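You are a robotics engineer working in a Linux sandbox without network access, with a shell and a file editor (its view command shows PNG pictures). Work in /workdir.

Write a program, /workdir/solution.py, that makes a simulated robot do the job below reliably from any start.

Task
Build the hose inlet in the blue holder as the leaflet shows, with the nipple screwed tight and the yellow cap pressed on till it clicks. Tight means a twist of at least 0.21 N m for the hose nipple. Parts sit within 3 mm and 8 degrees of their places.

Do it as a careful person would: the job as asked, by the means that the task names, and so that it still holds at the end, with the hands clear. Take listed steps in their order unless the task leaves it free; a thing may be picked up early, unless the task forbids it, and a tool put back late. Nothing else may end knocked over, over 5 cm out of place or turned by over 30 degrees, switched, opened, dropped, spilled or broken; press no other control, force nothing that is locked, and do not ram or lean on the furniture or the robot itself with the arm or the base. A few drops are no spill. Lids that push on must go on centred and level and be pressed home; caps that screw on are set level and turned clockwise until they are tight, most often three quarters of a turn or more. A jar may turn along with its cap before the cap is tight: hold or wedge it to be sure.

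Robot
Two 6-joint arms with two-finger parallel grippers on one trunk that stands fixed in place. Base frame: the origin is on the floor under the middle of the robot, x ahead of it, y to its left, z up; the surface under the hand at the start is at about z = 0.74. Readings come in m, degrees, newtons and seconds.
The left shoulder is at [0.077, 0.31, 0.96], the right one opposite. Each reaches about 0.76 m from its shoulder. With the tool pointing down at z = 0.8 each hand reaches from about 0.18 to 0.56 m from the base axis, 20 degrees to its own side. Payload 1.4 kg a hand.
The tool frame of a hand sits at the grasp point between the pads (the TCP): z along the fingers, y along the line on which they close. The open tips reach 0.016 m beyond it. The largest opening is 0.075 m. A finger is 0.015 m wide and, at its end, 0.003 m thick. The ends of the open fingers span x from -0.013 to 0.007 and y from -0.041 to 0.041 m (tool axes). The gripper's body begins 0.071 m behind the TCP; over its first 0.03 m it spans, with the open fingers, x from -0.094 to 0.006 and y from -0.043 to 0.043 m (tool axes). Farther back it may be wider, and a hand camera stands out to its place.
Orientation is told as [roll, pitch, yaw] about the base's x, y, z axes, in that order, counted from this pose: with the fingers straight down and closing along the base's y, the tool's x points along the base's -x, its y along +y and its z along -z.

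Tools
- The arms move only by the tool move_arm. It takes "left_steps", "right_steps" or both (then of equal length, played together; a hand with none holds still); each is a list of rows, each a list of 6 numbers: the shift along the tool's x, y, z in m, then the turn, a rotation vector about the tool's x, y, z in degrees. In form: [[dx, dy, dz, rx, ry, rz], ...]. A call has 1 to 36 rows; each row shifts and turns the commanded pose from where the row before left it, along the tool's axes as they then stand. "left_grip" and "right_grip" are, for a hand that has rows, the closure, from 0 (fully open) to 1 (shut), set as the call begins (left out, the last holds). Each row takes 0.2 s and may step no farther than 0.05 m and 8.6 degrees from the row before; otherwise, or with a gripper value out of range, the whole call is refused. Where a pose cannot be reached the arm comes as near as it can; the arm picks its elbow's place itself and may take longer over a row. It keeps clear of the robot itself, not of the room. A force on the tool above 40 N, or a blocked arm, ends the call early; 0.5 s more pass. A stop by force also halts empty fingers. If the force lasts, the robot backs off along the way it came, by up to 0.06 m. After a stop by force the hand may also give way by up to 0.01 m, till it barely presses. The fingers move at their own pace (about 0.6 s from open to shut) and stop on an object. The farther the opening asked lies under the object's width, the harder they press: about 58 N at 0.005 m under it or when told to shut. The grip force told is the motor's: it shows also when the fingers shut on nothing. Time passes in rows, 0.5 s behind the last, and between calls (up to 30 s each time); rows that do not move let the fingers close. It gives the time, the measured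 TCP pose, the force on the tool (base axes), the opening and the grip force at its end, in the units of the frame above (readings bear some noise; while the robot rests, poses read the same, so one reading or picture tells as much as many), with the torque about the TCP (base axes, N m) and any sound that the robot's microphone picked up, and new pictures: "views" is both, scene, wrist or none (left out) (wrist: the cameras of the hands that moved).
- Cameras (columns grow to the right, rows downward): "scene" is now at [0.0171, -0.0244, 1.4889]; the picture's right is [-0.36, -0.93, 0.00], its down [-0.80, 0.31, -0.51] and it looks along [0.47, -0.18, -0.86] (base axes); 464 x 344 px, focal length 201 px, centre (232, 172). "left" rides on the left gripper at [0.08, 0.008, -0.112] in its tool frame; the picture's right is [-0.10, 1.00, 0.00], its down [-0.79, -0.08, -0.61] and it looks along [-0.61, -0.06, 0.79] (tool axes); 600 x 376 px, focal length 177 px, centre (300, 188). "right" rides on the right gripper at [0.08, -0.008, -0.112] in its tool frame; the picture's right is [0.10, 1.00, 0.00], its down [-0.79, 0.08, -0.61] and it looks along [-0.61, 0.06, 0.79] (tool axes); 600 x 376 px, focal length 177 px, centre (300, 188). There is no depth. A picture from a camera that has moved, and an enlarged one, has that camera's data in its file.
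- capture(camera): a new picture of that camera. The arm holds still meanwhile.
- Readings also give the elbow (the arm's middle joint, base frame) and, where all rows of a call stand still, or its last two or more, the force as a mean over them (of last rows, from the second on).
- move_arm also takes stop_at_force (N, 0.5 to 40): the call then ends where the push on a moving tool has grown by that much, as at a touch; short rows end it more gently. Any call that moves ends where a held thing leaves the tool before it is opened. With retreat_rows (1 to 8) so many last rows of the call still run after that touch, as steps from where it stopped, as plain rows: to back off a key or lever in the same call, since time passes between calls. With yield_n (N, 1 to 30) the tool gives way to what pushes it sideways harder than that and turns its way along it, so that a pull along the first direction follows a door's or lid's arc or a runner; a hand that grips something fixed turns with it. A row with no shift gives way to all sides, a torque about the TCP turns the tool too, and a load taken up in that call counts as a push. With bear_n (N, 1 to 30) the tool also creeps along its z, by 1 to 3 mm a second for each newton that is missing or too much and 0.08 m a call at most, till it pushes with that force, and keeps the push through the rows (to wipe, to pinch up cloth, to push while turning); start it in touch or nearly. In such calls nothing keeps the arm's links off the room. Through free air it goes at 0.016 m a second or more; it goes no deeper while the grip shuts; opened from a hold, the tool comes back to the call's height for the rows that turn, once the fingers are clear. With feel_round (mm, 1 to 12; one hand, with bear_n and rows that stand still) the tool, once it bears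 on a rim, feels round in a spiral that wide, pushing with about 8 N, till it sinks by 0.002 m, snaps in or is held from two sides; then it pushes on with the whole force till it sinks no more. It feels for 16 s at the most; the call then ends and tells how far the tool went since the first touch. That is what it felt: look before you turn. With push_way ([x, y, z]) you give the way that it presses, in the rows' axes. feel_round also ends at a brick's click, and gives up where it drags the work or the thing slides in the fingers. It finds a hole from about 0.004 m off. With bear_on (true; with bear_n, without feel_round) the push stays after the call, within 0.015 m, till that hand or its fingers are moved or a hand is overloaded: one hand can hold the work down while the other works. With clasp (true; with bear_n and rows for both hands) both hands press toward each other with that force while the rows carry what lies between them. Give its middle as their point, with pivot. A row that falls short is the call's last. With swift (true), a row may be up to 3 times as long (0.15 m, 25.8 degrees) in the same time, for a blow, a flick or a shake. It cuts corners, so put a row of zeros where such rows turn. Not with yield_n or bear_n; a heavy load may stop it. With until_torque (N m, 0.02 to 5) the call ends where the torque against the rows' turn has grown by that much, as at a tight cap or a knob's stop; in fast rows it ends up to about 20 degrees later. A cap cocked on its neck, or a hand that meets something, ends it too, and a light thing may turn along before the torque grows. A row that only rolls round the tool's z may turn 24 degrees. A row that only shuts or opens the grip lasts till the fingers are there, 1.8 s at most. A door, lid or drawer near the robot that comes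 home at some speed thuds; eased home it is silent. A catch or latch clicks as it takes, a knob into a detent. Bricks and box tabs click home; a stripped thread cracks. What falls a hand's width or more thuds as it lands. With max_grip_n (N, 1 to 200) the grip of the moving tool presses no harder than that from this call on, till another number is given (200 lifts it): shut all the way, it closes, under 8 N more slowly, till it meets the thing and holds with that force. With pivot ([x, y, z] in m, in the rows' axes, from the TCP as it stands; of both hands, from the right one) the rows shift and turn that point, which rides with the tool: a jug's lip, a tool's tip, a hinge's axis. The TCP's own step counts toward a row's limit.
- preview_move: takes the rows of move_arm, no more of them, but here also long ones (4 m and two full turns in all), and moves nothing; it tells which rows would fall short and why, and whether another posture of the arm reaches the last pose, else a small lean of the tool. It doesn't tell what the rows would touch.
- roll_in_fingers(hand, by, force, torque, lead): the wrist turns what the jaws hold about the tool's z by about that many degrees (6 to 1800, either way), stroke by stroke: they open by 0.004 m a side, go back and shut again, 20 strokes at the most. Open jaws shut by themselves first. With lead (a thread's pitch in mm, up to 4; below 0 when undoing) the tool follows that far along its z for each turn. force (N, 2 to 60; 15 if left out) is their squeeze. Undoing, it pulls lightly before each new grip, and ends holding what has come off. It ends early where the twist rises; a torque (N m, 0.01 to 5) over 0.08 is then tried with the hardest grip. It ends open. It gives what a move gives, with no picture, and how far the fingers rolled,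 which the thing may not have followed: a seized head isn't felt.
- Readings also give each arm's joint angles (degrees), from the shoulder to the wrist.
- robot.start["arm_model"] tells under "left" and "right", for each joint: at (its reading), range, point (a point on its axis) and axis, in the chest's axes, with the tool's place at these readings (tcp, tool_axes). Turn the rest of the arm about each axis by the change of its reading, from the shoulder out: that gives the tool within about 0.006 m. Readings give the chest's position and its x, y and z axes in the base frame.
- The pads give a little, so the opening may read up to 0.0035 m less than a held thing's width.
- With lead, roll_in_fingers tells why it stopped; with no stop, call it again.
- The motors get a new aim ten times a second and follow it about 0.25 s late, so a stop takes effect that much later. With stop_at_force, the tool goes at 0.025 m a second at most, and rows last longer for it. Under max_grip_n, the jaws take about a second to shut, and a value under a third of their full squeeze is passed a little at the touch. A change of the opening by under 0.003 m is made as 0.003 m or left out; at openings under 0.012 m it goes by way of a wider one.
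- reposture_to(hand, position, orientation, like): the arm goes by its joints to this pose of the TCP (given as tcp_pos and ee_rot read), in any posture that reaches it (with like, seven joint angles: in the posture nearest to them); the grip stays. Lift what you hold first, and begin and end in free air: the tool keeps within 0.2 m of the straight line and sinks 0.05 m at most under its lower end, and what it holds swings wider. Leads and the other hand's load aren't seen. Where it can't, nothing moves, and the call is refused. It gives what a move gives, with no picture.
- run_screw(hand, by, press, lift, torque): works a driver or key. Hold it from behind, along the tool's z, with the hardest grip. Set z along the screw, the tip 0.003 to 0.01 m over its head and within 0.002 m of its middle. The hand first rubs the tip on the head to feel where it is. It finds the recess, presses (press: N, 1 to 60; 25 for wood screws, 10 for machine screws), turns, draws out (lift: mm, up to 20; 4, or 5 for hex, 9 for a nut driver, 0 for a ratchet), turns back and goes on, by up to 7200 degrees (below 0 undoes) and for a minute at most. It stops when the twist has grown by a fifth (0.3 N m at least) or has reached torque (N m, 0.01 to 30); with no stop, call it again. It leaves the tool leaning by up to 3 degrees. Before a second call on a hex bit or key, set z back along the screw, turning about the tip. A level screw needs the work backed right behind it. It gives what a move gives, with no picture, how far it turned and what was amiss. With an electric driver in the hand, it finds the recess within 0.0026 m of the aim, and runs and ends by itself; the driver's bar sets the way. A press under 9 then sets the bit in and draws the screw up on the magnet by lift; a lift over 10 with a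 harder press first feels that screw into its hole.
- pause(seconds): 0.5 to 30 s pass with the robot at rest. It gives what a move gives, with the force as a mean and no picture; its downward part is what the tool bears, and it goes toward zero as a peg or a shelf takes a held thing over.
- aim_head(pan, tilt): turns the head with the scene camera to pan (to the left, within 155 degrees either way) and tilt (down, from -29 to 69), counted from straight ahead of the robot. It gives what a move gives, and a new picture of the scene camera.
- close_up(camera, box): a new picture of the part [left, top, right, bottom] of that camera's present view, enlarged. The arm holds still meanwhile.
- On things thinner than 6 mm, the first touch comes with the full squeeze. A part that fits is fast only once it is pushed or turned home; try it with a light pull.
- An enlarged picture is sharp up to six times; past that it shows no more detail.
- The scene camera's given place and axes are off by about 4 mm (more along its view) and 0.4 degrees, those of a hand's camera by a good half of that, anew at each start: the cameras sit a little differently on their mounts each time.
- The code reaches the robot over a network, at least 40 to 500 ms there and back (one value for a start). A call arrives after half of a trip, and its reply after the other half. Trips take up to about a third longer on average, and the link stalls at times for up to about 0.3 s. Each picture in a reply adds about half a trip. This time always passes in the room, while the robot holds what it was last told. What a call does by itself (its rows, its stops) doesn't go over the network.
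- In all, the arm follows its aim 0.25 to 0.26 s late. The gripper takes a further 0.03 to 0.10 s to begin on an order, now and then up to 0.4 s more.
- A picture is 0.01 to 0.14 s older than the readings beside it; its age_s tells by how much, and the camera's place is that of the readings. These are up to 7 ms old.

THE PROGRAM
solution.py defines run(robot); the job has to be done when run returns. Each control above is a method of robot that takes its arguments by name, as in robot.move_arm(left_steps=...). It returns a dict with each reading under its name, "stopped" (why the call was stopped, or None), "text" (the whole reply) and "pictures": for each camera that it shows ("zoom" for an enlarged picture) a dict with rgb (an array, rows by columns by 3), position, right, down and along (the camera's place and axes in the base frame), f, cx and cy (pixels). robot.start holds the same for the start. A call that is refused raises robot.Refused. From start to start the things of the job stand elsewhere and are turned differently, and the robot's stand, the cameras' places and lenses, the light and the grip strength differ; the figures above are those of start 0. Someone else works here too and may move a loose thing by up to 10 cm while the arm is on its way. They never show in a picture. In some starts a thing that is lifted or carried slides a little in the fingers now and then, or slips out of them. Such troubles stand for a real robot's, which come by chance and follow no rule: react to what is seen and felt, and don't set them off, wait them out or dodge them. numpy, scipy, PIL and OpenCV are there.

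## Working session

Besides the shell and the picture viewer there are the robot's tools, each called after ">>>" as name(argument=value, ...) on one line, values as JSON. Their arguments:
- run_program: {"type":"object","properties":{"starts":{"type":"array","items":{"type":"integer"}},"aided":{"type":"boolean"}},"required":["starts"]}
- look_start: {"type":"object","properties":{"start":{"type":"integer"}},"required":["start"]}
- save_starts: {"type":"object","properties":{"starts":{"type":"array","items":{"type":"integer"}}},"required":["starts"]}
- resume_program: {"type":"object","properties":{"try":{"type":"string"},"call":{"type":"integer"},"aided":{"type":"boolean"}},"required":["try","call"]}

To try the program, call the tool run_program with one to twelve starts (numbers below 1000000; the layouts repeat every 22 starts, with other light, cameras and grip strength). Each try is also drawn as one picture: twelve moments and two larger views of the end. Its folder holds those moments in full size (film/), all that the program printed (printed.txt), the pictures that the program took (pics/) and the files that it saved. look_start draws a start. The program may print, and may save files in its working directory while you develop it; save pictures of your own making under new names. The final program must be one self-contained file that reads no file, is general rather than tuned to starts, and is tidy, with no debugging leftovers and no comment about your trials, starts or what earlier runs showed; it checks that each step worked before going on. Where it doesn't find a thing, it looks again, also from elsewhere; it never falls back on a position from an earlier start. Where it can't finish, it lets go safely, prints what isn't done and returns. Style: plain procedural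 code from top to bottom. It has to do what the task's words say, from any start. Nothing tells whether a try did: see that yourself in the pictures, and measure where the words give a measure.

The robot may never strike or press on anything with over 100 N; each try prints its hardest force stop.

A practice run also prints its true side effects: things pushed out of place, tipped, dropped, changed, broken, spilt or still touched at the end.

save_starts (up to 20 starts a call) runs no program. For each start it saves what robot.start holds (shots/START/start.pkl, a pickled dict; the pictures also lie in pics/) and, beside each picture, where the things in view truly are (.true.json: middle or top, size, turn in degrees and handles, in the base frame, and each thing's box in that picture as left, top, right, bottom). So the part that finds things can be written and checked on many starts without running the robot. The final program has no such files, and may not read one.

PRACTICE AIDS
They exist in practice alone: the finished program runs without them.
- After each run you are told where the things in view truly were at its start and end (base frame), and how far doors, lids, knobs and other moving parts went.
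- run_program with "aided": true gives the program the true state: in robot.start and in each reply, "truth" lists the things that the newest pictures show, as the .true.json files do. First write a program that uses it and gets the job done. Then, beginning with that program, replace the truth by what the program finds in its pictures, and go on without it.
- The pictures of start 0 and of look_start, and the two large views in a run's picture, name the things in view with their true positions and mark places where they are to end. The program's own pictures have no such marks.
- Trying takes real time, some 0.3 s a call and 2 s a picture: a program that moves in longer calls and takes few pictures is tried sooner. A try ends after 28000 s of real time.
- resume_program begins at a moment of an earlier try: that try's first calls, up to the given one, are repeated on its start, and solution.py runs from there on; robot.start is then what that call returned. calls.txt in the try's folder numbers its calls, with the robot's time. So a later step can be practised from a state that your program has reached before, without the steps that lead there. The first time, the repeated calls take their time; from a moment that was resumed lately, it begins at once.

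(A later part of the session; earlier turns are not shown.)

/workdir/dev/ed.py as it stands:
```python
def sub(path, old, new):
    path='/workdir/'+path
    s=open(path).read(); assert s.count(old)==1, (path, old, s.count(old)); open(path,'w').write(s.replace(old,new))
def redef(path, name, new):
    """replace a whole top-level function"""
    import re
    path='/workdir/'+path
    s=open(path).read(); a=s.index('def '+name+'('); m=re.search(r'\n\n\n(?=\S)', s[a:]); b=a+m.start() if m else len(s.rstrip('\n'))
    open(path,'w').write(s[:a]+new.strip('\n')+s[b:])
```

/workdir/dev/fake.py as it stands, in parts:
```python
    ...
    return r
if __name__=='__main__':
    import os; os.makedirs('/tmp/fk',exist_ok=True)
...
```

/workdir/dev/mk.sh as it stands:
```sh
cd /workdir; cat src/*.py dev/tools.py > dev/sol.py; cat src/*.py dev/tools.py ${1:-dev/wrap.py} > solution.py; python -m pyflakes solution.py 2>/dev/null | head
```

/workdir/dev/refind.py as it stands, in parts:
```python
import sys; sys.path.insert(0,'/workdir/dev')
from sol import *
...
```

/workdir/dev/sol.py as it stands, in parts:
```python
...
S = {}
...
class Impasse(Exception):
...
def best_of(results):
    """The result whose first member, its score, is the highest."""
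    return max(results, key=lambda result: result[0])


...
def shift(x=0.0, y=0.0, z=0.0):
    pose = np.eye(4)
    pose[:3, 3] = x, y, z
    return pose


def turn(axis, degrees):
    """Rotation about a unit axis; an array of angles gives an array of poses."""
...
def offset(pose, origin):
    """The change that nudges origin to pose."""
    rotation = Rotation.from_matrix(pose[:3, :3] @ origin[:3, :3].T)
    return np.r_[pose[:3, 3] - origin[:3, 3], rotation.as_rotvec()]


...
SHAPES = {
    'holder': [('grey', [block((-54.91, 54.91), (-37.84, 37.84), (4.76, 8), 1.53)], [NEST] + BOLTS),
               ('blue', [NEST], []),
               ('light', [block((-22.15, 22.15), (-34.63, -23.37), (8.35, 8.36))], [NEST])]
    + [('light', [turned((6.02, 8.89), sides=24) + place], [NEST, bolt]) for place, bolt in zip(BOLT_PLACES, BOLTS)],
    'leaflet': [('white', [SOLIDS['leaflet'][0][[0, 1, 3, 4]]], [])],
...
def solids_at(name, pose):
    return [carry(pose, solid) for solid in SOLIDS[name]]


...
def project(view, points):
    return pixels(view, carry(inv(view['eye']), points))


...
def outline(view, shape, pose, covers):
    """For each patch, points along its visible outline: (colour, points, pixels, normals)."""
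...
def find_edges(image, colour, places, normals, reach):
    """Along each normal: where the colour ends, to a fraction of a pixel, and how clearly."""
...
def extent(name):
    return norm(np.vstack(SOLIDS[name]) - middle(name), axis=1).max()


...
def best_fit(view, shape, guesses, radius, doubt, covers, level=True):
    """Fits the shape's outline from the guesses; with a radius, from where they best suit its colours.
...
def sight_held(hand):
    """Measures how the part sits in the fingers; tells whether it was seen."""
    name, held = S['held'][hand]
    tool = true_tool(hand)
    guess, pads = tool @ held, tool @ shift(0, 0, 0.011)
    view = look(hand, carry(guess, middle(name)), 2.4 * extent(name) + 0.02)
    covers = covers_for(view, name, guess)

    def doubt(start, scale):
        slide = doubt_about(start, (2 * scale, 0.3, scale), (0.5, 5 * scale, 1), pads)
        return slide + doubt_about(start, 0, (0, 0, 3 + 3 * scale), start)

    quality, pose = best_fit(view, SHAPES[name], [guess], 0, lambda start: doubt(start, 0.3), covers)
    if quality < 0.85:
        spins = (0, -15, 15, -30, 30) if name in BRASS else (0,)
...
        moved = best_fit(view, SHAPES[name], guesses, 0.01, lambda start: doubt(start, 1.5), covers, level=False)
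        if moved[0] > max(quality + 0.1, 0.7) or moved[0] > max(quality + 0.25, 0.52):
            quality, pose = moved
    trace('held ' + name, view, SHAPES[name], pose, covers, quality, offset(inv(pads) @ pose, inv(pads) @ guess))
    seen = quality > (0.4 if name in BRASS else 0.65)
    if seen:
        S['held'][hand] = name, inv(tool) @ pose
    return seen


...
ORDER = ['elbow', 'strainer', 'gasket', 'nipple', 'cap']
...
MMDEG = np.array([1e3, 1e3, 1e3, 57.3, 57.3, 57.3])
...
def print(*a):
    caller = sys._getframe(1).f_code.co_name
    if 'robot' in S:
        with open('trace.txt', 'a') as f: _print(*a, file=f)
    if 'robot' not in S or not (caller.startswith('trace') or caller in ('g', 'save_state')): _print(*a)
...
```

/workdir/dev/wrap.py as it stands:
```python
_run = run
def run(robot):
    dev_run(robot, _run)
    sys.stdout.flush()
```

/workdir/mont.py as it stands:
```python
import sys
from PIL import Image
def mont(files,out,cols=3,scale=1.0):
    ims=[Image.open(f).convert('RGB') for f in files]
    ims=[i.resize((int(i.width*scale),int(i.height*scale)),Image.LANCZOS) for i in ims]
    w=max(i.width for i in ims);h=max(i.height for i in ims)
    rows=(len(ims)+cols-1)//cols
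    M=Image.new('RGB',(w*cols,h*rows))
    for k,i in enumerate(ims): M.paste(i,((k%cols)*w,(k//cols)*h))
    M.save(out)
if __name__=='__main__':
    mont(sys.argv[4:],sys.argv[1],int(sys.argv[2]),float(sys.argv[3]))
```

```bash
cd /workdir && awk '/STATE 2 call/{f=1} f' runs/049_start78/trace.txt | cut -c1-200 | head -70
```

```text
STATE 2 call 174
  plan nipple cost 6.1 st 2/77 rank 0 slant -50 from [ 0.385 -0.178  0.76 ] tilt 40 to [ 0.322 -0.186  0.783] tilt 50
  [80] c177 nipple right q=0.98 [-1.3  0.7 -1.   1.7 -1.2  0.1]
  [81] c179 nipple right q=0.93 [ 0.1 -0.1  0.2 -0.2  0.2 -0.3]
  c182 at grip: off [-0.3 -0.2 -0.6  0.1  0.2 -0.3] lead [-0.3  1.  -1.7  0.2  0.2  0.2] F [-2.1, 0.6, 1.2] M [0.01, 0.03, -0.01] gap 0.0258 grip 0.0
  c183 gripped: off [ 0.   0.1 -0.6  0.1  0.4 -0.2] lead [-0.6  0.7 -1.6  0.2 -0.1  0.1] F [-1.0, -0.2, 0.4] M [-0.02, -0.02, -0.02] gap 0.0118 grip 38.7
  [82] c187 held nipple right q=1.00 [-0.5 -0.  -0.2 -0.4 -0.2  0.1]
  [83] c189 held nipple right q=0.83 [ 0.3 -0.   0.5  0.5  1.  -0.1]
  c194 down: off [ 0.7  0.2 -0.6  0.2  0.4 -0.3] lead [-0.7  0.3 -0.   0.3  0.3 -0.1] F [-0.7, -0.2, 0.3] M [-0.03, 0.02, 0.02] gap 0.0118 grip 38.1
  [84] c200 nipple right q=0.84 [ 0.8 -0.1 -1.6 -0.1  0.  -0.5]
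  plan nipple cost 0.1 st 1/2 rank 0 slant 5 from [ 0.319 -0.181  0.783] tilt 5 to [ 0.45  -0.15   0.844] tilt 5
  [85] c203 nipple right q=0.90 [ 2.2  0.2  0.5 -0.2  0.3  0.1]
  [86] c205 nipple right q=0.95 [-0.4 -0.2  0.8 -0.2  0.4 -0.4]
  c211 at grip: off [ 0.3  0.4 -0.  -0.  -0.1  0.1] lead [ 0.9 -0.6 -1.  -0.1 -0.1 -0.2] F [-0.5, 0.1, -0.2] M [0.02, 0.02, -0.01] gap 0.0258 grip 0.1
  c212 gripped: off [ 1.4  0.2 -0.3  0.  -0.2  0.2] lead [-0.2 -0.3 -0.7 -0.1 -0.  -0.3] F [1.1, 0.5, 0.4] M [0.01, 0.0, 0.01] gap 0.0118 grip 35.9
  [87] c216 held nipple right q=0.94 [-0.1 -0.2 -0.   0.2  0.4  0.1]
  [88] c218 held nipple right q=0.53 [ -5.9  -0.2   1.5  -0.  -12.   -2.2]
  [89] c219 holder right q=0.98 [ 0.1 -0.2 -0.3  0.4  0.2  0.1]
  [90] c220 held nipple right q=0.55 [ 0.1 -0.1  0.   0.2  0.  -0.8]
  [91] c221 inlet right q=0.66 [ 0.5  0.6  0.  -0.  -0.   0.2]
  [92] c223 holder right q=0.98 [-1.5 -0.5  0.1  0.4  0.6  0. ]
  [93] c224 held nipple right q=0.50 [ 0.2  0.1  0.   0.1  0.2 -0.4]
  [94] c225 inlet right q=0.71 [ 0.5  0.8 -0.  -0.  -0.   0.2]
  c225 line_up 0.0090: off [ 1.3  0.6  0.9 -1.  -0.6 -0.8] lead [0.2 0.3 0.4 0.4 0.1 0.1] F [-3.8, 0.8, -1.3] M [-0.03, -0.07, -0.02] gap 0.0115 grip 35.3
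  [95] c230 holder right q=0.99 [-0.1  0.1 -0.2  0.6  0.3  0. ]
  [96] c231 held nipple right q=0.93 [ 8.9 -0.4  1.9  0.4 12.   5.9]
  [97] c232 inlet right q=0.72 [ 0.4  0.6  0.  -0.   0.   0.2]
  c232 line_up 0.0030: off [ 0.7 -0.7 -1.6  8.   8.9 -0.1] lead [-0.7 -0.7 -1.   0.   0.2  0. ] F [-0.6, 0.0, -0.4] M [0.02, -0.04, -0.02] gap 0.0115 grip 35.6
  [98] c239 holder right q=0.98 [ 1.1 -1.6  0.3 -0.1 -0.2 -0.1]
  [99] c240 held nipple right q=0.78 [-0.7 -0.1  0.   0.2 -0.7  0.4]
  [100] c241 inlet right q=0.79 [ 0.5  0.2  0.   0.  -0.   1.8]
  c241 line_up 0.0030: off [-3.8  2.8 -2.7 -0.3  0.4  0.3] lead [ 8.6 -6.1  6.4 -1.4 -2.1 -0.4] F [-1.6, 0.6, -2.9] M [0.13, 0.05, -0.01] gap 0.0115 grip 35.4
  [101] c252 holder right q=0.99 [ 0.9 -0.6  0.2  0.1 -0.  -0. ]
  [102] c253 held nipple right q=0.94 [ 0.2  0.1 -0.  -0.2  0.4 -2.2]
  [103] c254 inlet right q=0.72 [ 1.1  0.1  1.3 -3.7  1.2  0.6]
  c254 line_up 0.0030: off [-4.   1.8 -2.   0.2  0.5  0.2] lead [17.2 -9.2  7.4 -1.7 -4.1 -0.8] F [-1.8, 1.4, -3.7] M [0.2, 0.15, -0.02] gap 0.0115 grip 35.2
  [104] c275 holder right q=0.97 [ 0.5  0.8  0.1  0.2  0.  -0. ]
  [105] c276 held nipple right q=0.83 [ 2.6  0.  -0.2 -0.3  3.6 -2.2]
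  [106] c277 inlet right q=0.45 [ 2.   0.8  0.  -0.   0.   1.3]
  c277 line_up 0.0030: off [-0.1 -2.1 -0.9  2.8  2.7 -0.1] lead [21.3  1.7  9.   0.5 -5.2 -0.8] F [-1.5, 0.8, -2.1] M [0.06, 0.15, 0.01] gap 0.0115 grip 35.4
  [107] c296 holder right q=0.97 [ 1.2 -0.4  0.1 -0.1 -0.2 -0.1]
  [108] c297 held nipple right q=0.75 [ 1.1 -0.  -0.2 -0.3  1.5 -1.8]
  [109] c298 inlet right q=0.47 [ 2.2  0.4  1.6 -4.3  0.8  1.4]
  c298 line_up 0.0030: off [-1.2 -0.1  0.4  0.7  0.9  0.3] lead [30.8  2.7 15.8  1.2 -7.6 -1.2] F [-3.9, -0.8, -3.3] M [-0.01, 0.22, 0.02] gap 0.0115 grip 35.7
  c301 depth 0.001: off [-0.4 -0.8  0.2  0.2  0.   0.3] lead [31.6  3.9 13.4  1.2 -7.7 -1.5] F [-2.0, -0.7, -1.1] M [0.01, 0.26, 0.02] gap 0.0115 grip 35.8
  c304 depth 0.005: off [-0.7 -0.2 -1.4 -0.1 -0.1 -0. ] lead [33.   4.4  6.1  1.2 -7.5 -1.5] F [-4.1, -0.3, 2.6] M [-0.03, 0.28, 0.02] gap 0.0115 grip 35.4
  [110] c309 holder right q=0.97 [ 0.5 -0.  -0.1  0.1 -0.  -0.1]
  [111] c310 held nipple right q=0.90 [ 1.8  0.1  0.5 -0.5  3.6 -2.4]
  [112] c311 inlet right q=0.54 [ 1.6  0.4  1.5 -4.6  0.6  1. ]
  c311 line_up 0.0030: off [ 1.  -1.  -0.3  2.4  2.6  0. ] lead [33.2  4.9 16.9  1.6 -7.5 -1.4] F [-3.7, 0.2, -1.9] M [0.0, 0.27, -0.01] gap 0.0115 grip 35.0
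  [113] c314 holder right q=0.94 [ 0.8 -0.1  0.4 -0.  -0.1 -0. ]
  [114] c315 held nipple right q=0.96 [ 0.7  0.2  0.7 -0.2  1.9  0. ]
  [115] c316 inlet right q=0.49 [ 2.3  0.9  0.  -0.   0.   2.8]
  c316 line_up 0.0030: off [ 0.5 -0.5 -1.4  2.1  2.2  0.1] lead [33.7  3.7 17.   1.1 -8.3 -1.2] F [-2.2, 0.1, -1.2] M [0.01, 0.29, 0.01] gap 0.0115 grip 35.7
  [116] c324 holder right q=0.99 [ 0.3 -0.5  0.6 -0.1 -0.2  0. ]
  [117] c325 held nipple right q=0.96 [ 1.   0.1 -0.3 -0.1  1.4  0.3]
  [118] c326 inlet right q=0.60 [ 1.7  0.4  1.6 -4.5  0.2  1. ]
  c326 line_up 0.0030: off [-1.2  0.  -1.8  1.5  1.4  0.5] lead [35.2  4.2 21.8  1.2 -8.7 -1.5] F [-2.4, -0.5, -3.7] M [0.06, 0.24, 0.01] gap 0.0115 grip 35.5
  [119] c329 holder right q=0.99 [ 0.4 -0.4  0.1  0.  -0.1  0. ]
  [120] c330 held nipple right q=0.97 [ 1.5 -0.  -0.4 -0.1  2.  -0.3]
  [121] c331 inlet right q=0.56 [ 2.5  0.5  1.9 -4.2 -1.   1.2]
  c331 line_up 0.0030: off [-0.5 -0.1 -1.2  1.2  1.7  0.3] lead [35.7  4.  22.7  1.4 -9.  -1.6] F [-1.5, 0.1, -2.2] M [0.06, 0.3, 0.0] gap 0.0115 grip 35.5
  [122] c334 holder right q=0.97 [ 0.2 -0.2 -0.1  0.1  0.  -0. ]
  [123] c335 held nipple right q=0.98 [ 0.7  0.1 -0.2 -0.   1.   0.1]
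  [124] c336 inlet right q=0.53 [ 2.6  0.7  2.  -4.2 -0.8  1. ]
  c336 line_up 0.0030: off [-0.8 -0.2 -1.1  1.5  1.5  0.3] lead [36.8  4.2 24.   1.2 -9.2 -1.6] F [-2.8, -0.6, -2.6] M [0.07, 0.24, 0.0] gap 0.0115 grip 35.5
  [125] c344 holder right q=0.98 [ 0.9 -0.3  0.2 -0.1 -0.2 -0. ]
  [126] c345 held nipple right q=0.99 [ 1.2 -0.  -0.4  0.   1.6  0.2]
  [127] c346 inlet right q=0.48 [ 3.3  0.7  2.3 -3.9 -2.2  1.8]
  c346 line_up 0.0030: off [-0.9  0.1 -0.2  0.8  1.2  0.7] lead [ 39.6   3.1  24.1   1.5 -10.   -2.1] F [-2.3, 1.2, -2.8] M [0.05, 0.31, -0.05] gap 0.0115 grip 35.5
```

View /workdir/runs/049_start78/film.png

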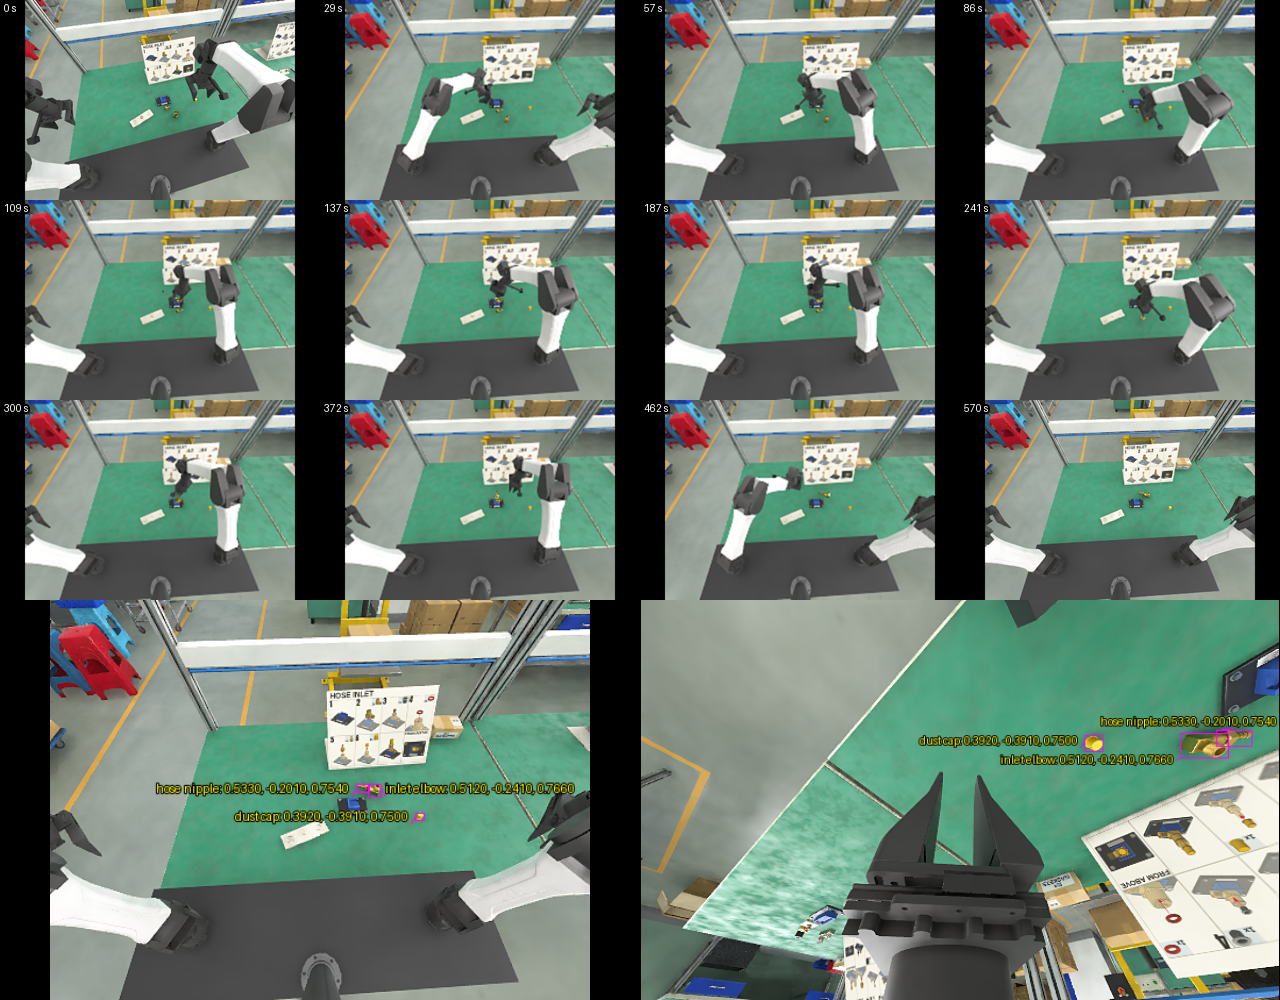

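```bash
cd /workdir/runs/049_start78 && python ../../mont.py /tmp/m.png 4 0.62 fit_087.jpg fit_088.jpg fit_090.jpg fit_093.jpg fit_094.jpg fit_096.jpg fit_097.jpg fit_099.jpg fit_102.jpg fit_103.jpg fit_111.jpg fit_127.jpg; awk '/STATE 2 call/{f=1} f' trace.txt | cut -c1-170 | sed -n 71,100p
```

```text
  c349 depth 0.001: off [-0.9 -0.3  0.9 -0.1  0.1  0.3] lead [ 41.3   3.6  20.7   1.5 -10.4  -2.1] F [-5.1, -1.9, -0.4] M [0.03, 0.35, -0.04] gap 0.0115 grip 35.6
  c351 depth 0.005: off [-0.6 -0.4 -4.1 -0.2 -0.1  0.1] lead [ 42.3   4.4  18.6   1.7 -10.2  -2.2] F [-4.4, -0.3, -1.0] M [0.0, 0.43, -0.06] gap 0.0115 grip 35.4
  [128] c359 holder right q=0.97 [-0.8  0.6 -0.9 -0.3  0.2  0.2]
  [129] c360 inlet right q=0.16 [-0.1  0.1 -0.  -0.   0.   0.1]
  [130] c361 fitted nipple right q=0.17 [ 0.3  0.1 44.6 -0.3  1.7  5.5]
c361 NOTE nipple absent leans True
  [131] c363 holder right q=0.97 [ 0.6 -0.7 -0.4 -0.1 -0.  -0. ]
  [132] c364 inlet right q=0.24 [-0.4  0.5  1.1 -5.6 -3.6  0.5]
  [133] c365 fitted nipple right q=0.03 [ 0.1  0.  35.1 -0.1  0.2 10.1]
c365 NOTE nipple absent leans True
  [134] c367 holder right q=0.97 [-0.4  1.6  0.3  0.4  0.1  0.1]
  [135] c368 inlet right q=0.29 [ 2.   1.1  2.  -4.7 -0.3  4.5]
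  [136] c369 fitted nipple right q=0.10 [ 0.1 -0.  38.7  0.1  0.3 -1.4]
c369 NOTE nipple absent leans True
  [137] c371 board scene q=0.92 
  [138] c372 cap scene q=1.01 
  [139] c401 sought nipple right q=0.00 
  [140] c403 sought nipple right q=0.00 
  [141] c405 sought nipple right q=0.00 
  [142] c407 sought nipple right q=0.00 
  [143] c409 sought nipple right q=0.65 
  [144] c410 sought nipple right q=0.00 
  [145] c411 sought nipple right q=0.00 
  [146] c412 sought nipple right q=0.00 
  [147] c414 sought nipple right q=0.00 
  [148] c416 sought nipple right q=0.00 
  [149] c418 sought nipple right q=0.00 
  [150] c420 sought nipple right q=0.73 
  [151] c421 sought nipple right q=0.00 
  [152] c423 sought nipple right q=0.00 
```

View /tmp/m.png

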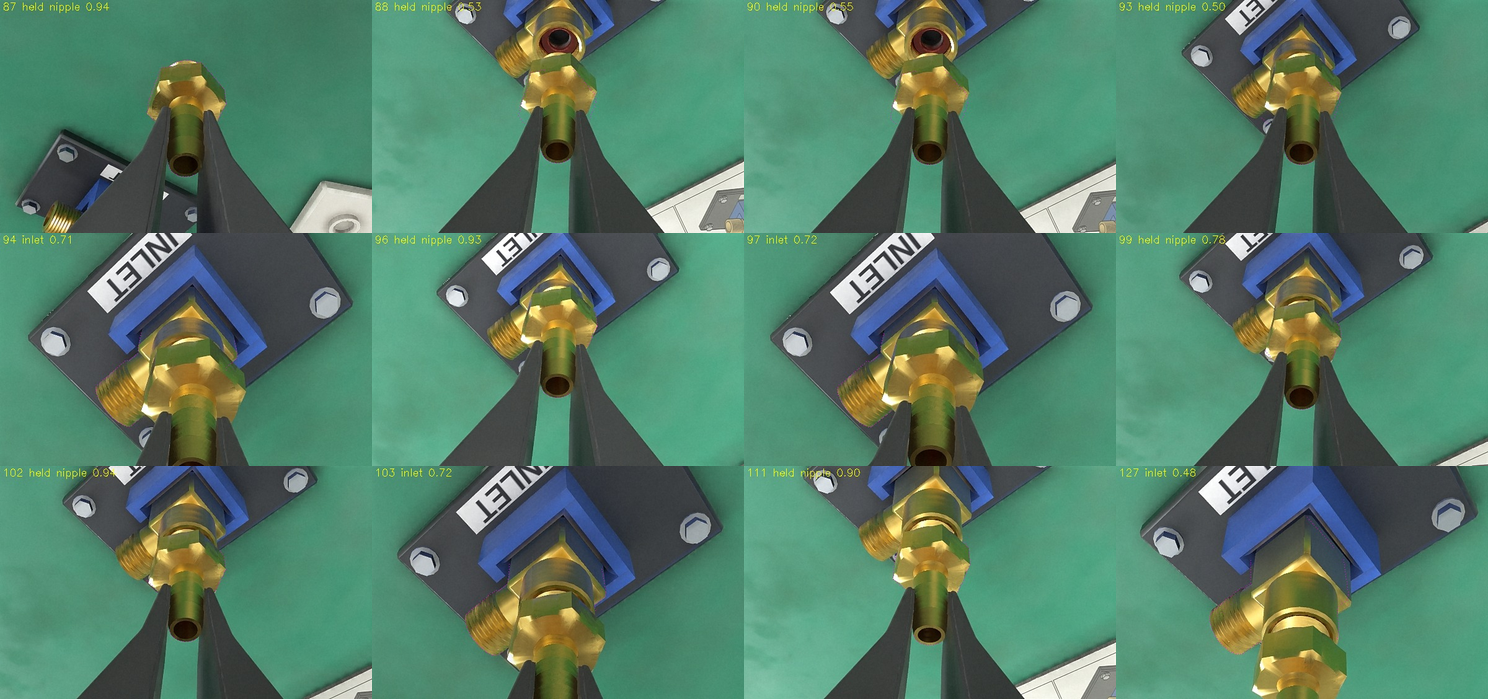

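```bash
cd /workdir && cat > dev/heldstats.py <<'E'
import sys,glob; sys.path.insert(0,'dev')
from sol import *
out=[]
for d in sorted(glob.glob('runs/03[89]*/log.pkl')+glob.glob('runs/04*/log.pkl')):
    try: D=pickle.load(open(d,'rb'))
    except Exception as e: continue
    prev=None
    for f in D.get('fits') or []:
        if f['what'].startswith('held'):
            held=inv(f['tool'])@f['pose']
            g=dict(f,run=d[5:-8],held=held,prev=prev['held'] if prev and prev['what']==f['what'] and f['n']-prev['n']<4 else None,prevq=prev['q'] if prev else 0)
            prev=g
            ch=None if g['prev'] is None else offset(shift(0,0,-0.011)@held,shift(0,0,-0.011)@g['prev'])*MMDEG
            g['ch']=ch
            if f['q']>0.88 and (ch is None or norm(ch[:3])<2): g=dict(g,view=None)
            out.append(g)
pickle.dump(out,open('/tmp/held.pkl','wb'))
for name in ORDER:
    q=np.array([g['q'] for g in out if g['what']=='held '+name])
    print(name,len(q),np.percentile(q,[0,1,3,5,10,25,50]).round(2))
for g in out:
    if g['q']<0.66 or g['ch'] is not None and norm(g['ch'][:3])>2.5:
        print(g['run'],g['n'],g['what'][5:],'%.2f'%g['q'],None if g['ch'] is None else g['ch'].round(0))
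E
python dev/heldstats.py
```

```text
elbow 414 [0.36 0.48 0.56 0.6  0.71 0.8  0.89]
strainer 470 [0.   0.39 0.71 0.76 0.8  0.83 0.89]
gasket 417 [0.87 0.93 0.97 0.98 1.   1.   1.  ]
nipple 597 [0.   0.38 0.62 0.68 0.75 0.87 0.93]
cap 365 [0.87 0.95 0.96 0.97 0.98 1.   1.  ]
038_start10 83 nipple 0.68 [ 2.  0.  2.  0.  3. -0.]
038_start11 41 elbow 0.53 [ 0.  0. -0. -0.  0. -0.]
038_start11 43 elbow 0.60 [-0.  0.  0. -0. -0. -0.]
038_start11 84 nipple 0.63 [ 10.  -1.  12. -12.  31.  14.]
038_start14 148 nipple 0.86 [-2. -0.  2. -1. -3. -1.]
038_start15 34 elbow 1.00 [-1.  0.  3. -0. -4. -0.]
038_start3 40 elbow 0.98 [-2. -0.  4. -0.  2.  1.]
038_start3 59 strainer 0.82 [ 4. -0. -4. -0. 24. -1.]
038_start3 132 nipple 0.94 [ 1.  0.  2.  5. -1.  4.]
038_start6 52 strainer 0.00 [-0. -0. -0. -0.  0.  0.]
038_start6 66 strainer 0.00 [ 0.  0. -0. -0.  0.  0.]
038_start6 132 nipple 0.62 [-1.  1.  1. -0. -0.  4.]
038_start9 90 nipple 0.87 [ 3.  0.  3. -0. 10.  0.]
039_start16 37 elbow 0.55 [-0. -0.  0. -0.  0.  0.]
039_start16 42 strainer 0.56 None
039_start17 39 elbow 0.47 [-0.  0. -0. -0. -0.  0.]
039_start18 31 elbow 0.61 [-3. -0.  0.  0. -9. -1.]
039_start18 33 elbow 0.56 [ 0. -0.  0.  0.  1.  0.]
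039_start18 35 elbow 0.53 [ 0. -0.  0.  0.  0.  0.]
039_start18 37 elbow 0.51 [ 0. -0. -0.  0.  0.  0.]
039_start18 42 strainer 0.12 None
039_start18 43 strainer 0.78 [  0.  -9.  -8.   1.  32. -14.]
039_start18 105 nipple 0.34 None
039_start19 88 nipple 0.55 [ -3.  -0.   4.   2. -10.   1.]
039_start23 85 nipple 0.64 [ 0.  0.  0.  1.  0. -1.]
039_start25 82 nipple 0.84 [ 3.  0.  3. -1.  6.  0.]
039_start25 94 nipple 0.78 [ 2. -0.  2.  0.  8. -0.]
039_start28 50 strainer 0.00 [ 0.  0. -0. -0.  0.  0.]
039_start29 81 nipple 0.66 None
040_start16 37 elbow 0.58 [-0.  0.  0. -0. -0.  0.]
040_start26 160 cap 1.00 [ -1.   0.   2.   1. -13.   2.]
040_start27 84 nipple 0.65 [ 0. -0.  2.  1.  4. -1.]
040_start33 104 nipple 0.77 [ 3. -0.  3. -1.  5.  1.]
040_start38 37 elbow 0.47 [ 0.  0. -0. -0.  0. -0.]
040_start38 42 strainer 0.36 None
040_start39 44 elbow 0.57 [-0. -0.  0. -0.  0. -0.]
040_start40 31 elbow 0.59 [ 0.  0. -0. -0.  0.  1.]
040_start40 33 elbow 0.58 [-0.  0.  0. -0.  0. -0.]
040_start40 35 elbow 0.58 [-0.  0.  0. -0. -0. -0.]
040_start40 37 elbow 0.62 [ 0. -0. -0.  0.  0. -1.]
040_start40 42 strainer 0.46 None
040_start40 43 strainer 0.41 [ 0. -0. -0.  0.  1. -0.]
040_start40 45 strainer 0.41 [ 1. -0. -0.  0.  2.  0.]
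040_start40 48 strainer 0.43 [ 0. -0. -0. -0.  1. -0.]
040_start40 51 strainer 0.54 [ 0. -0. -0.  0.  1. -0.]
040_start40 54 strainer 0.55 [ 0.  0. -0. -0.  1. -0.]
040_start40 57 strainer 0.68 [  1.  10. -18.  -0.  35.  -0.]
043_start40 16 nipple 0.79 [ 3. -0.  1. -2.  8.  3.]
045_start34 75 nipple 0.80 [ 2. -1.  2.  0.  9. -0.]
045_start35 80 nipple 0.61 [-0. -1.  1. -0.  2.  0.]
045_start45 31 elbow 0.86 [-0.  0.  3. -0. -2. -0.]
045_start46 50 elbow 0.65 [ 0. -0. -0. -0.  0. -0.]
045_start46 52 elbow 0.47 [-0.  0.  0. -0.  0.  0.]
045_start47 87 nipple 0.46 [ 1. -1. -0.  0.  1. -0.]
045_start48 86 nipple 0.73 [ 3.  1.  2. -1.  9.  1.]
045_start49 177 nipple 0.52 [ 0. -0. -0. -0. -1. -1.]
045_start61 128 nipple 0.92 [ 0.  0.  6.  1. -5.  1.]
045_start62 92 nipple 0.65 None
045_start62 98 nipple 0.91 [ 2.  0.  2. -1. -1. -1.]
046_start51 30 elbow 0.77 [ 0. -0.  5. -0. -4. -1.]
046_start51 85 nipple 0.60 [-2. -0.  2.  7. -4.  6.]
046_start52 81 nipple 0.75 [ 2. -1.  2.  2.  3. -3.]
046_start54 94 nipple 0.64 None
046_start55 41 elbow 0.57 [ 0. -0. -0.  0.  0. -0.]
046_start55 81 nipple 0.38 None
046_start57 122 nipple 0.46 [-0.  1.  1. -1.  0.  2.]
046_start57 141 nipple 0.77 [ 5. -1.  4.  0. 17. -0.]
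046_start58 39 elbow 0.95 [-1.  0.  3. -1. -4.  0.]
046_start59 38 nipple 0.60 [ 0.  0. -0. -0.  1.  1.]
046_start59 90 nipple 0.02 [-0. -1.  0. -0.  0.  0.]
046_start60 36 elbow 0.54 [-0.  0.  0. -0.  0. -0.]
046_start66 93 nipple 0.78 [ 5.  0.  6.  2. 12. -2.]
046_start66 148 cap 1.00 [-1.  0.  3. -0. -7. -0.]
049_start68 34 elbow 0.61 [ 0.  0. -0. -0. -0.  0.]
049_start68 36 elbow 0.56 [-0. -0.  0. -0.  0.  0.]
049_start68 38 elbow 0.55 [ 0.  0. -0. -0. -0. -0.]
049_start69 77 nipple 0.51 [ 1.  0. -2.  0.  2.  0.]
049_start71 74 nipple 0.88 [ 3. -0.  1.  0.  9. -0.]
049_start72 40 elbow 0.88 [ 3. -0.  3. -0.  9. -1.]
049_start72 50 elbow 0.58 [ 0.  0.  0. -0. -0. -0.]
049_start72 52 elbow 0.55 [-0. -0.  0. -0. -0.  0.]
049_start72 54 elbow 0.47 [ 0. -0.  0. -0.  0. -3.]
049_start72 56 elbow 0.36 [-0.  0.  0. -0. -0. -0.]
049_start73 36 elbow 0.83 [-0.  0.  3. -0. -2. -1.]
049_start75 31 elbow 0.94 [ 2.  0.  3. -0.  2.  0.]
049_start75 90 nipple 0.01 None
049_start75 91 nipple 0.03 [-0. -0.  0.  0. -0.  0.]
049_start75 93 nipple 0.03 [ 0.  0. -0. -0.  0. -0.]
049_start75 94 nipple 0.00 [-0.  0. -0. -0.  0.  0.]
049_start78 45 elbow 0.64 [-0. -0.  0. -0.  0.  0.]
049_start78 88 nipple 0.53 [ -6.  -0.   1.  -0. -12.  -2.]
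049_start78 90 nipple 0.55 [-0. -0.  0.  0.  0. -1.]
049_start78 93 nipple 0.50 [ 0. -0.  0.  0.  0. -0.]
049_start78 96 nipple 0.93 [ 9. -0.  2.  0. 12.  6.]
049_start78 105 nipple 0.83 [ 3.  0. -0. -0.  4. -2.]
```

```bash
cd /workdir && cat > dev/heldview.py <<'E'
import sys; sys.path.insert(0,'/workdir/dev')
from sol import *
def tile(g,pose,text,size=250):
    name=g['what'][5:]; v=g['view']; uv=project(v,np.vstack(solids_at(name,g['pose'])))
    img=v['rgb'].copy(); im=v['rgb'].astype(np.float32)
    for c,p,pl,n in outline(v,SHAPES[name],pose,g['covers']):
        d,cl=find_edges(im,c,pl,n,3)
        for (u,w),dd,cc in zip(pl,d,cl): cv2.circle(img,(int(u),int(w)),1,(0,0,255) if cc>0.6 and abs(dd)<1.5 else (255,255,255) if cc>0.6 else (255,0,0),-1)
    c=uv.mean(0); h=np.ptp(uv,axis=0).max()*0.72; k=size/2/h
    crop=cv2.warpAffine(img,np.array([[k,0,size/2-c[0]*k],[0,k,size/2-c[1]*k]]),(size,size),flags=cv2.INTER_AREA)
    cv2.putText(crop,f"{g['run'][1:3]}_{g['run'][9:]} {g['n']} {text}",(2,14),0,0.5,(255,255,255),1)
    return crop
def sheet(ims,path='/tmp/m.png',cols=6):
    ims=list(ims)
    while len(ims)%cols: ims.append(ims[0]*0)
    cv2.imwrite(path,np.vstack([np.hstack(ims[i:i+cols]) for i in range(0,len(ims),cols)])[...,::-1])
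if __name__=='__main__':
    H=[g for g in pickle.load(open('/tmp/held.pkl','rb')) if g['what']=='held '+sys.argv[1] and g['q']<0.66]
    sheet([tile(g,g['pose'],'%.2f'%g['q']) for g in H][-24:])
E
python dev/heldview.py nipple
```

```text
(no output)
```

View /tmp/m.png

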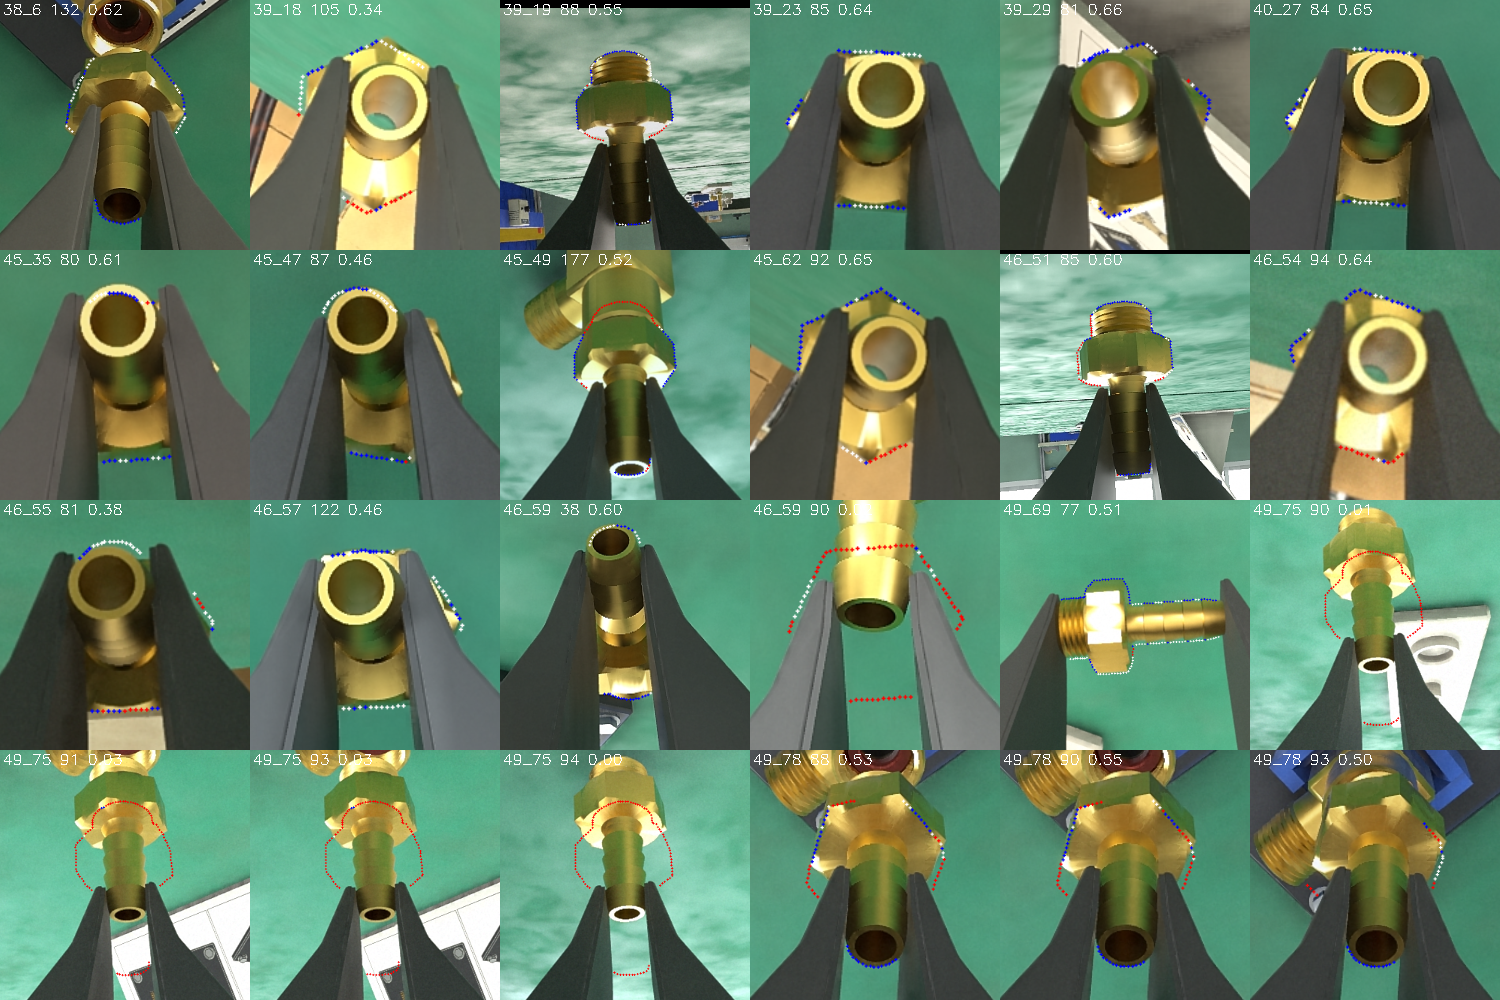

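```bash
cd /workdir && cat > dev/heldtest.py <<'E'
import sys; sys.path.insert(0,'/workdir/dev')
from heldview import *
import sol
H=[g for g in pickle.load(open('/tmp/held.pkl','rb')) if g['view'] is not None and (g['q']<0.66 or g['ch'] is not None and norm(g['ch'][:3])>2.5) and g['what'][5:] in sys.argv[1:]]
ims=[]
for g in H:
    name=g['what'][5:]
    held=g['prev'] if g['prev'] is not None else g['held']
    S.clear(); S['held']={'h':(name,held)}
    sol.true_tool=lambda h: g['tool']; sol.look=lambda *a: g['view']; sol.covers_for=lambda *a: g['covers']
    R={}
    sol.trace=lambda what,view,shape,pose,covers,q,ch: R.update(pose=pose,q=q,ch=ch)
    t=time.process_time(); ok=sight_held('h')
    print(g['run'],g['n'],name,'%.2f -> %.2f'%(g['q'],R['q']),ok,None if g['ch'] is None else g['ch'].round(0),(R['ch']*MMDEG).round(0),'%.1fs'%(time.process_time()-t))
    if abs(R['q']-g['q'])>0.05: ims.append(tile(g,R['pose'],'%.2f'%R['q']))
if ims: sheet(ims[:30])
E
python - <<'E'
import sys,re; sys.path.insert(0,'/workdir/dev')
from ed import *
sub('src/75_handling.py', """        guesses = [pads @ turn(Y, tilt) @ inv(pads) @ guess @ turn(Z, spin)
                   for tilt in (0, -10, 10, -20, 20, -32, 32, -45, 45) for spin in spins]
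        moved = best_fit(view, SHAPES[name], guesses, 0.01, lambda start: doubt(start, 1.5), covers, level=False)
""", """        tilts = 0, -10, 10, -20, 20, -32, 32, -45, 45
        downward = tool[2, 1] * tool[:3, 1] - Z
        moved = best_of(best_fit(view, SHAPES[name],
                                 [pads @ turn(Y, tilt) @ inv(pads) @ shift(*slid * downward) @ guess @ turn(Z, spin)
                                  for tilt in tilts for spin in spins],
                                 0.005, lambda start: doubt(start, 1.5), covers, level=False)
                        for slid in np.arange(0, extent(name), 0.005))
""")
E
sh dev/mk.sh; python dev/heldtest.py nipple
```

```text
038_start10 83 nipple 0.68 -> 1.00 True [ 2.  0.  2.  0.  3. -0.] [ 0.  0.  0. -0.  0.  0.] 0.1s
038_start11 84 nipple 0.63 -> 0.85 True [ 10.  -1.  12. -12.  31.  14.] [ 3. -0.  4. -0.  6.  1.] 2.1s
038_start14 148 nipple 0.86 -> 0.86 True [-2. -0.  2. -1. -3. -1.] [-2. -0.  2. -1. -3. -2.] 2.2s
038_start3 132 nipple 0.94 -> 0.96 True [ 1.  0.  2.  5. -1.  4.] [ 1.  0.  3.  4. -1.  4.] 2.2s
038_start6 132 nipple 0.62 -> 0.83 True [-1.  1.  1. -0. -0.  4.] [-0.  0. -0.  0. -0. -0.] 2.2s
038_start9 90 nipple 0.87 -> 0.76 True [ 3.  0.  3. -0. 10.  0.] [ 0. -0.  0.  0.  0.  0.] 2.2s
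039_start18 105 nipple 0.34 -> 0.32 False None [-0.  0. -0. -1. -0.  1.] 2.4s
039_start19 88 nipple 0.55 -> 0.73 True [ -3.  -0.   4.   2. -10.   1.] [-0.  0.  0. -0. -0.  0.] 2.5s
039_start23 85 nipple 0.64 -> 0.86 True [ 0.  0.  0.  1.  0. -1.] [-5.  1.  8. -0. -1.  0.] 2.1s
039_start25 82 nipple 0.84 -> 0.94 True [ 3.  0.  3. -1.  6.  0.] [ 3. -0.  3.  1.  6. -1.] 2.2s
039_start25 94 nipple 0.78 -> 0.78 True [ 2. -0.  2.  0.  8. -0.] [ 0. -0.  0.  0.  0.  0.] 2.1s
039_start29 81 nipple 0.66 -> 0.72 True None [-0. -0.  0. -0.  0.  0.] 2.3s
040_start27 84 nipple 0.65 -> 0.85 True [ 0. -0.  2.  1.  4. -1.] [-2. -0.  5.  1.  3. -1.] 2.5s
040_start33 104 nipple 0.77 -> 0.84 True [ 3. -0.  3. -1.  5.  1.] [ 3. -0.  3. -1.  5.  1.] 2.1s
043_start40 16 nipple 0.79 -> 0.71 True [ 3. -0.  1. -2.  8.  3.] [ 0. -0.  0. -1.  0.  2.] 2.1s
045_start34 75 nipple 0.80 -> 0.84 True [ 2. -1.  2.  0.  9. -0.] [-10.  -0.   9.  -2. -12.   3.] 2.0s
045_start35 80 nipple 0.61 -> 0.96 True [-0. -1.  1. -0.  2.  0.] [ 0. -0.  0.  0.  0. -0.] 0.1s
045_start47 87 nipple 0.46 -> 0.91 True [ 1. -1. -0.  0.  1. -0.] [ 0. -0. -0.  0. -0.  0.] 0.1s
045_start48 86 nipple 0.73 -> 0.88 True [ 3.  1.  2. -1.  9.  1.] [-4.  0.  7.  1.  0. -1.] 2.2s
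045_start49 177 nipple 0.52 -> 0.52 True [ 0. -0. -0. -0. -1. -1.] [ 0. -0.  0. -0. -0. -1.] 2.5s
045_start61 128 nipple 0.92 -> 0.95 True [ 0.  0.  6.  1. -5.  1.] [ 0.  0.  6. -2. -5. -1.] 2.3s
045_start62 92 nipple 0.65 -> 0.71 True None [ 0.  0.  0.  0.  0. -0.] 2.3s
045_start62 98 nipple 0.91 -> 0.91 True [ 2.  0.  2. -1. -1. -1.] [ 1.  0.  4. -1.  0. -2.] 2.2s
046_start51 85 nipple 0.60 -> 0.70 True [-2. -0.  2.  7. -4.  6.] [-2.  0.  2.  1. -5.  1.] 2.5s
046_start52 81 nipple 0.75 -> 0.85 True [ 2. -1.  2.  2.  3. -3.] [ 1.  2.  1.  2. -2. -2.] 1.9s
046_start54 94 nipple 0.64 -> 0.64 True None [ 0.  0.  0. -0.  0.  0.] 1.7s
046_start55 81 nipple 0.38 -> 0.43 True None [-0. -0.  0.  0.  0.  0.] 1.7s
046_start57 122 nipple 0.46 -> 0.89 True [-0.  1.  1. -1.  0.  2.] [-5. -1.  9. -2. -0.  2.] 2.0s
046_start57 141 nipple 0.77 -> 0.77 True [ 5. -1.  4.  0. 17. -0.] [ 1.  0.  1.  1.  1. -1.] 1.9s
046_start59 38 nipple 0.60 -> 1.00 True [ 0.  0. -0. -0.  1.  1.] [ 0. -0. -0.  1. -0. -0.] 0.1s
046_start59 90 nipple 0.02 -> 0.00 False [-0. -1.  0. -0.  0.  0.] [ 0. -0.  0.  0.  0. -0.] 2.2s
046_start66 93 nipple 0.78 -> 0.89 True [ 5.  0.  6.  2. 12. -2.] [ 5. -0.  5.  2. 12. -2.] 1.8s
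049_start69 77 nipple 0.51 -> 0.68 True [ 1.  0. -2.  0.  2.  0.] [-0. -0.  0. -0.  1. -0.] 2.1s
049_start71 74 nipple 0.88 -> 0.90 True [ 3. -0.  1.  0.  9. -0.] [-3.  1.  3. -0. -1.  0.] 2.2s
049_start75 90 nipple 0.01 -> 0.83 True None [ 8. -1. 16.  2.  0.  2.] 2.2s
049_start75 91 nipple 0.03 -> 0.92 True [-0. -0.  0.  0. -0.  0.] [ 9. -1. 15.  2.  2.  3.] 2.3s
049_start75 93 nipple 0.03 -> 0.91 True [ 0.  0. -0. -0.  0. -0.] [ 9. -0. 14.  2.  2.  3.] 2.4s
049_start75 94 nipple 0.00 -> 0.87 True [-0.  0. -0. -0.  0.  0.] [ 9. -0. 16.  2. -0.  3.] 2.6s
049_start78 88 nipple 0.53 -> 0.92 True [ -6.  -0.   1.  -0. -12.  -2.] [-0.  0.  9. -0.  1. -2.] 2.0s
049_start78 90 nipple 0.55 -> 0.52 True [-0. -0.  0.  0.  0. -1.] [-0.  0. -0.  0. -0. -1.] 1.9s
049_start78 93 nipple 0.50 -> 0.47 True [ 0. -0.  0.  0.  0. -0.] [ 0. -0.  0.  0.  0. -0.] 1.8s
049_start78 96 nipple 0.93 -> 0.93 True [ 9. -0.  2.  0. 12.  6.] [ 8. -0.  2. -0. 10.  2.] 2.0s
049_start78 105 nipple 0.83 -> 0.92 True [ 3.  0. -0. -0.  4. -2.] [ 2.  0.  3. -1.  5. -2.] 2.0s
```

```bash
cd /workdir && python dev/heldview.py elbow
```

```text
(no output)
```

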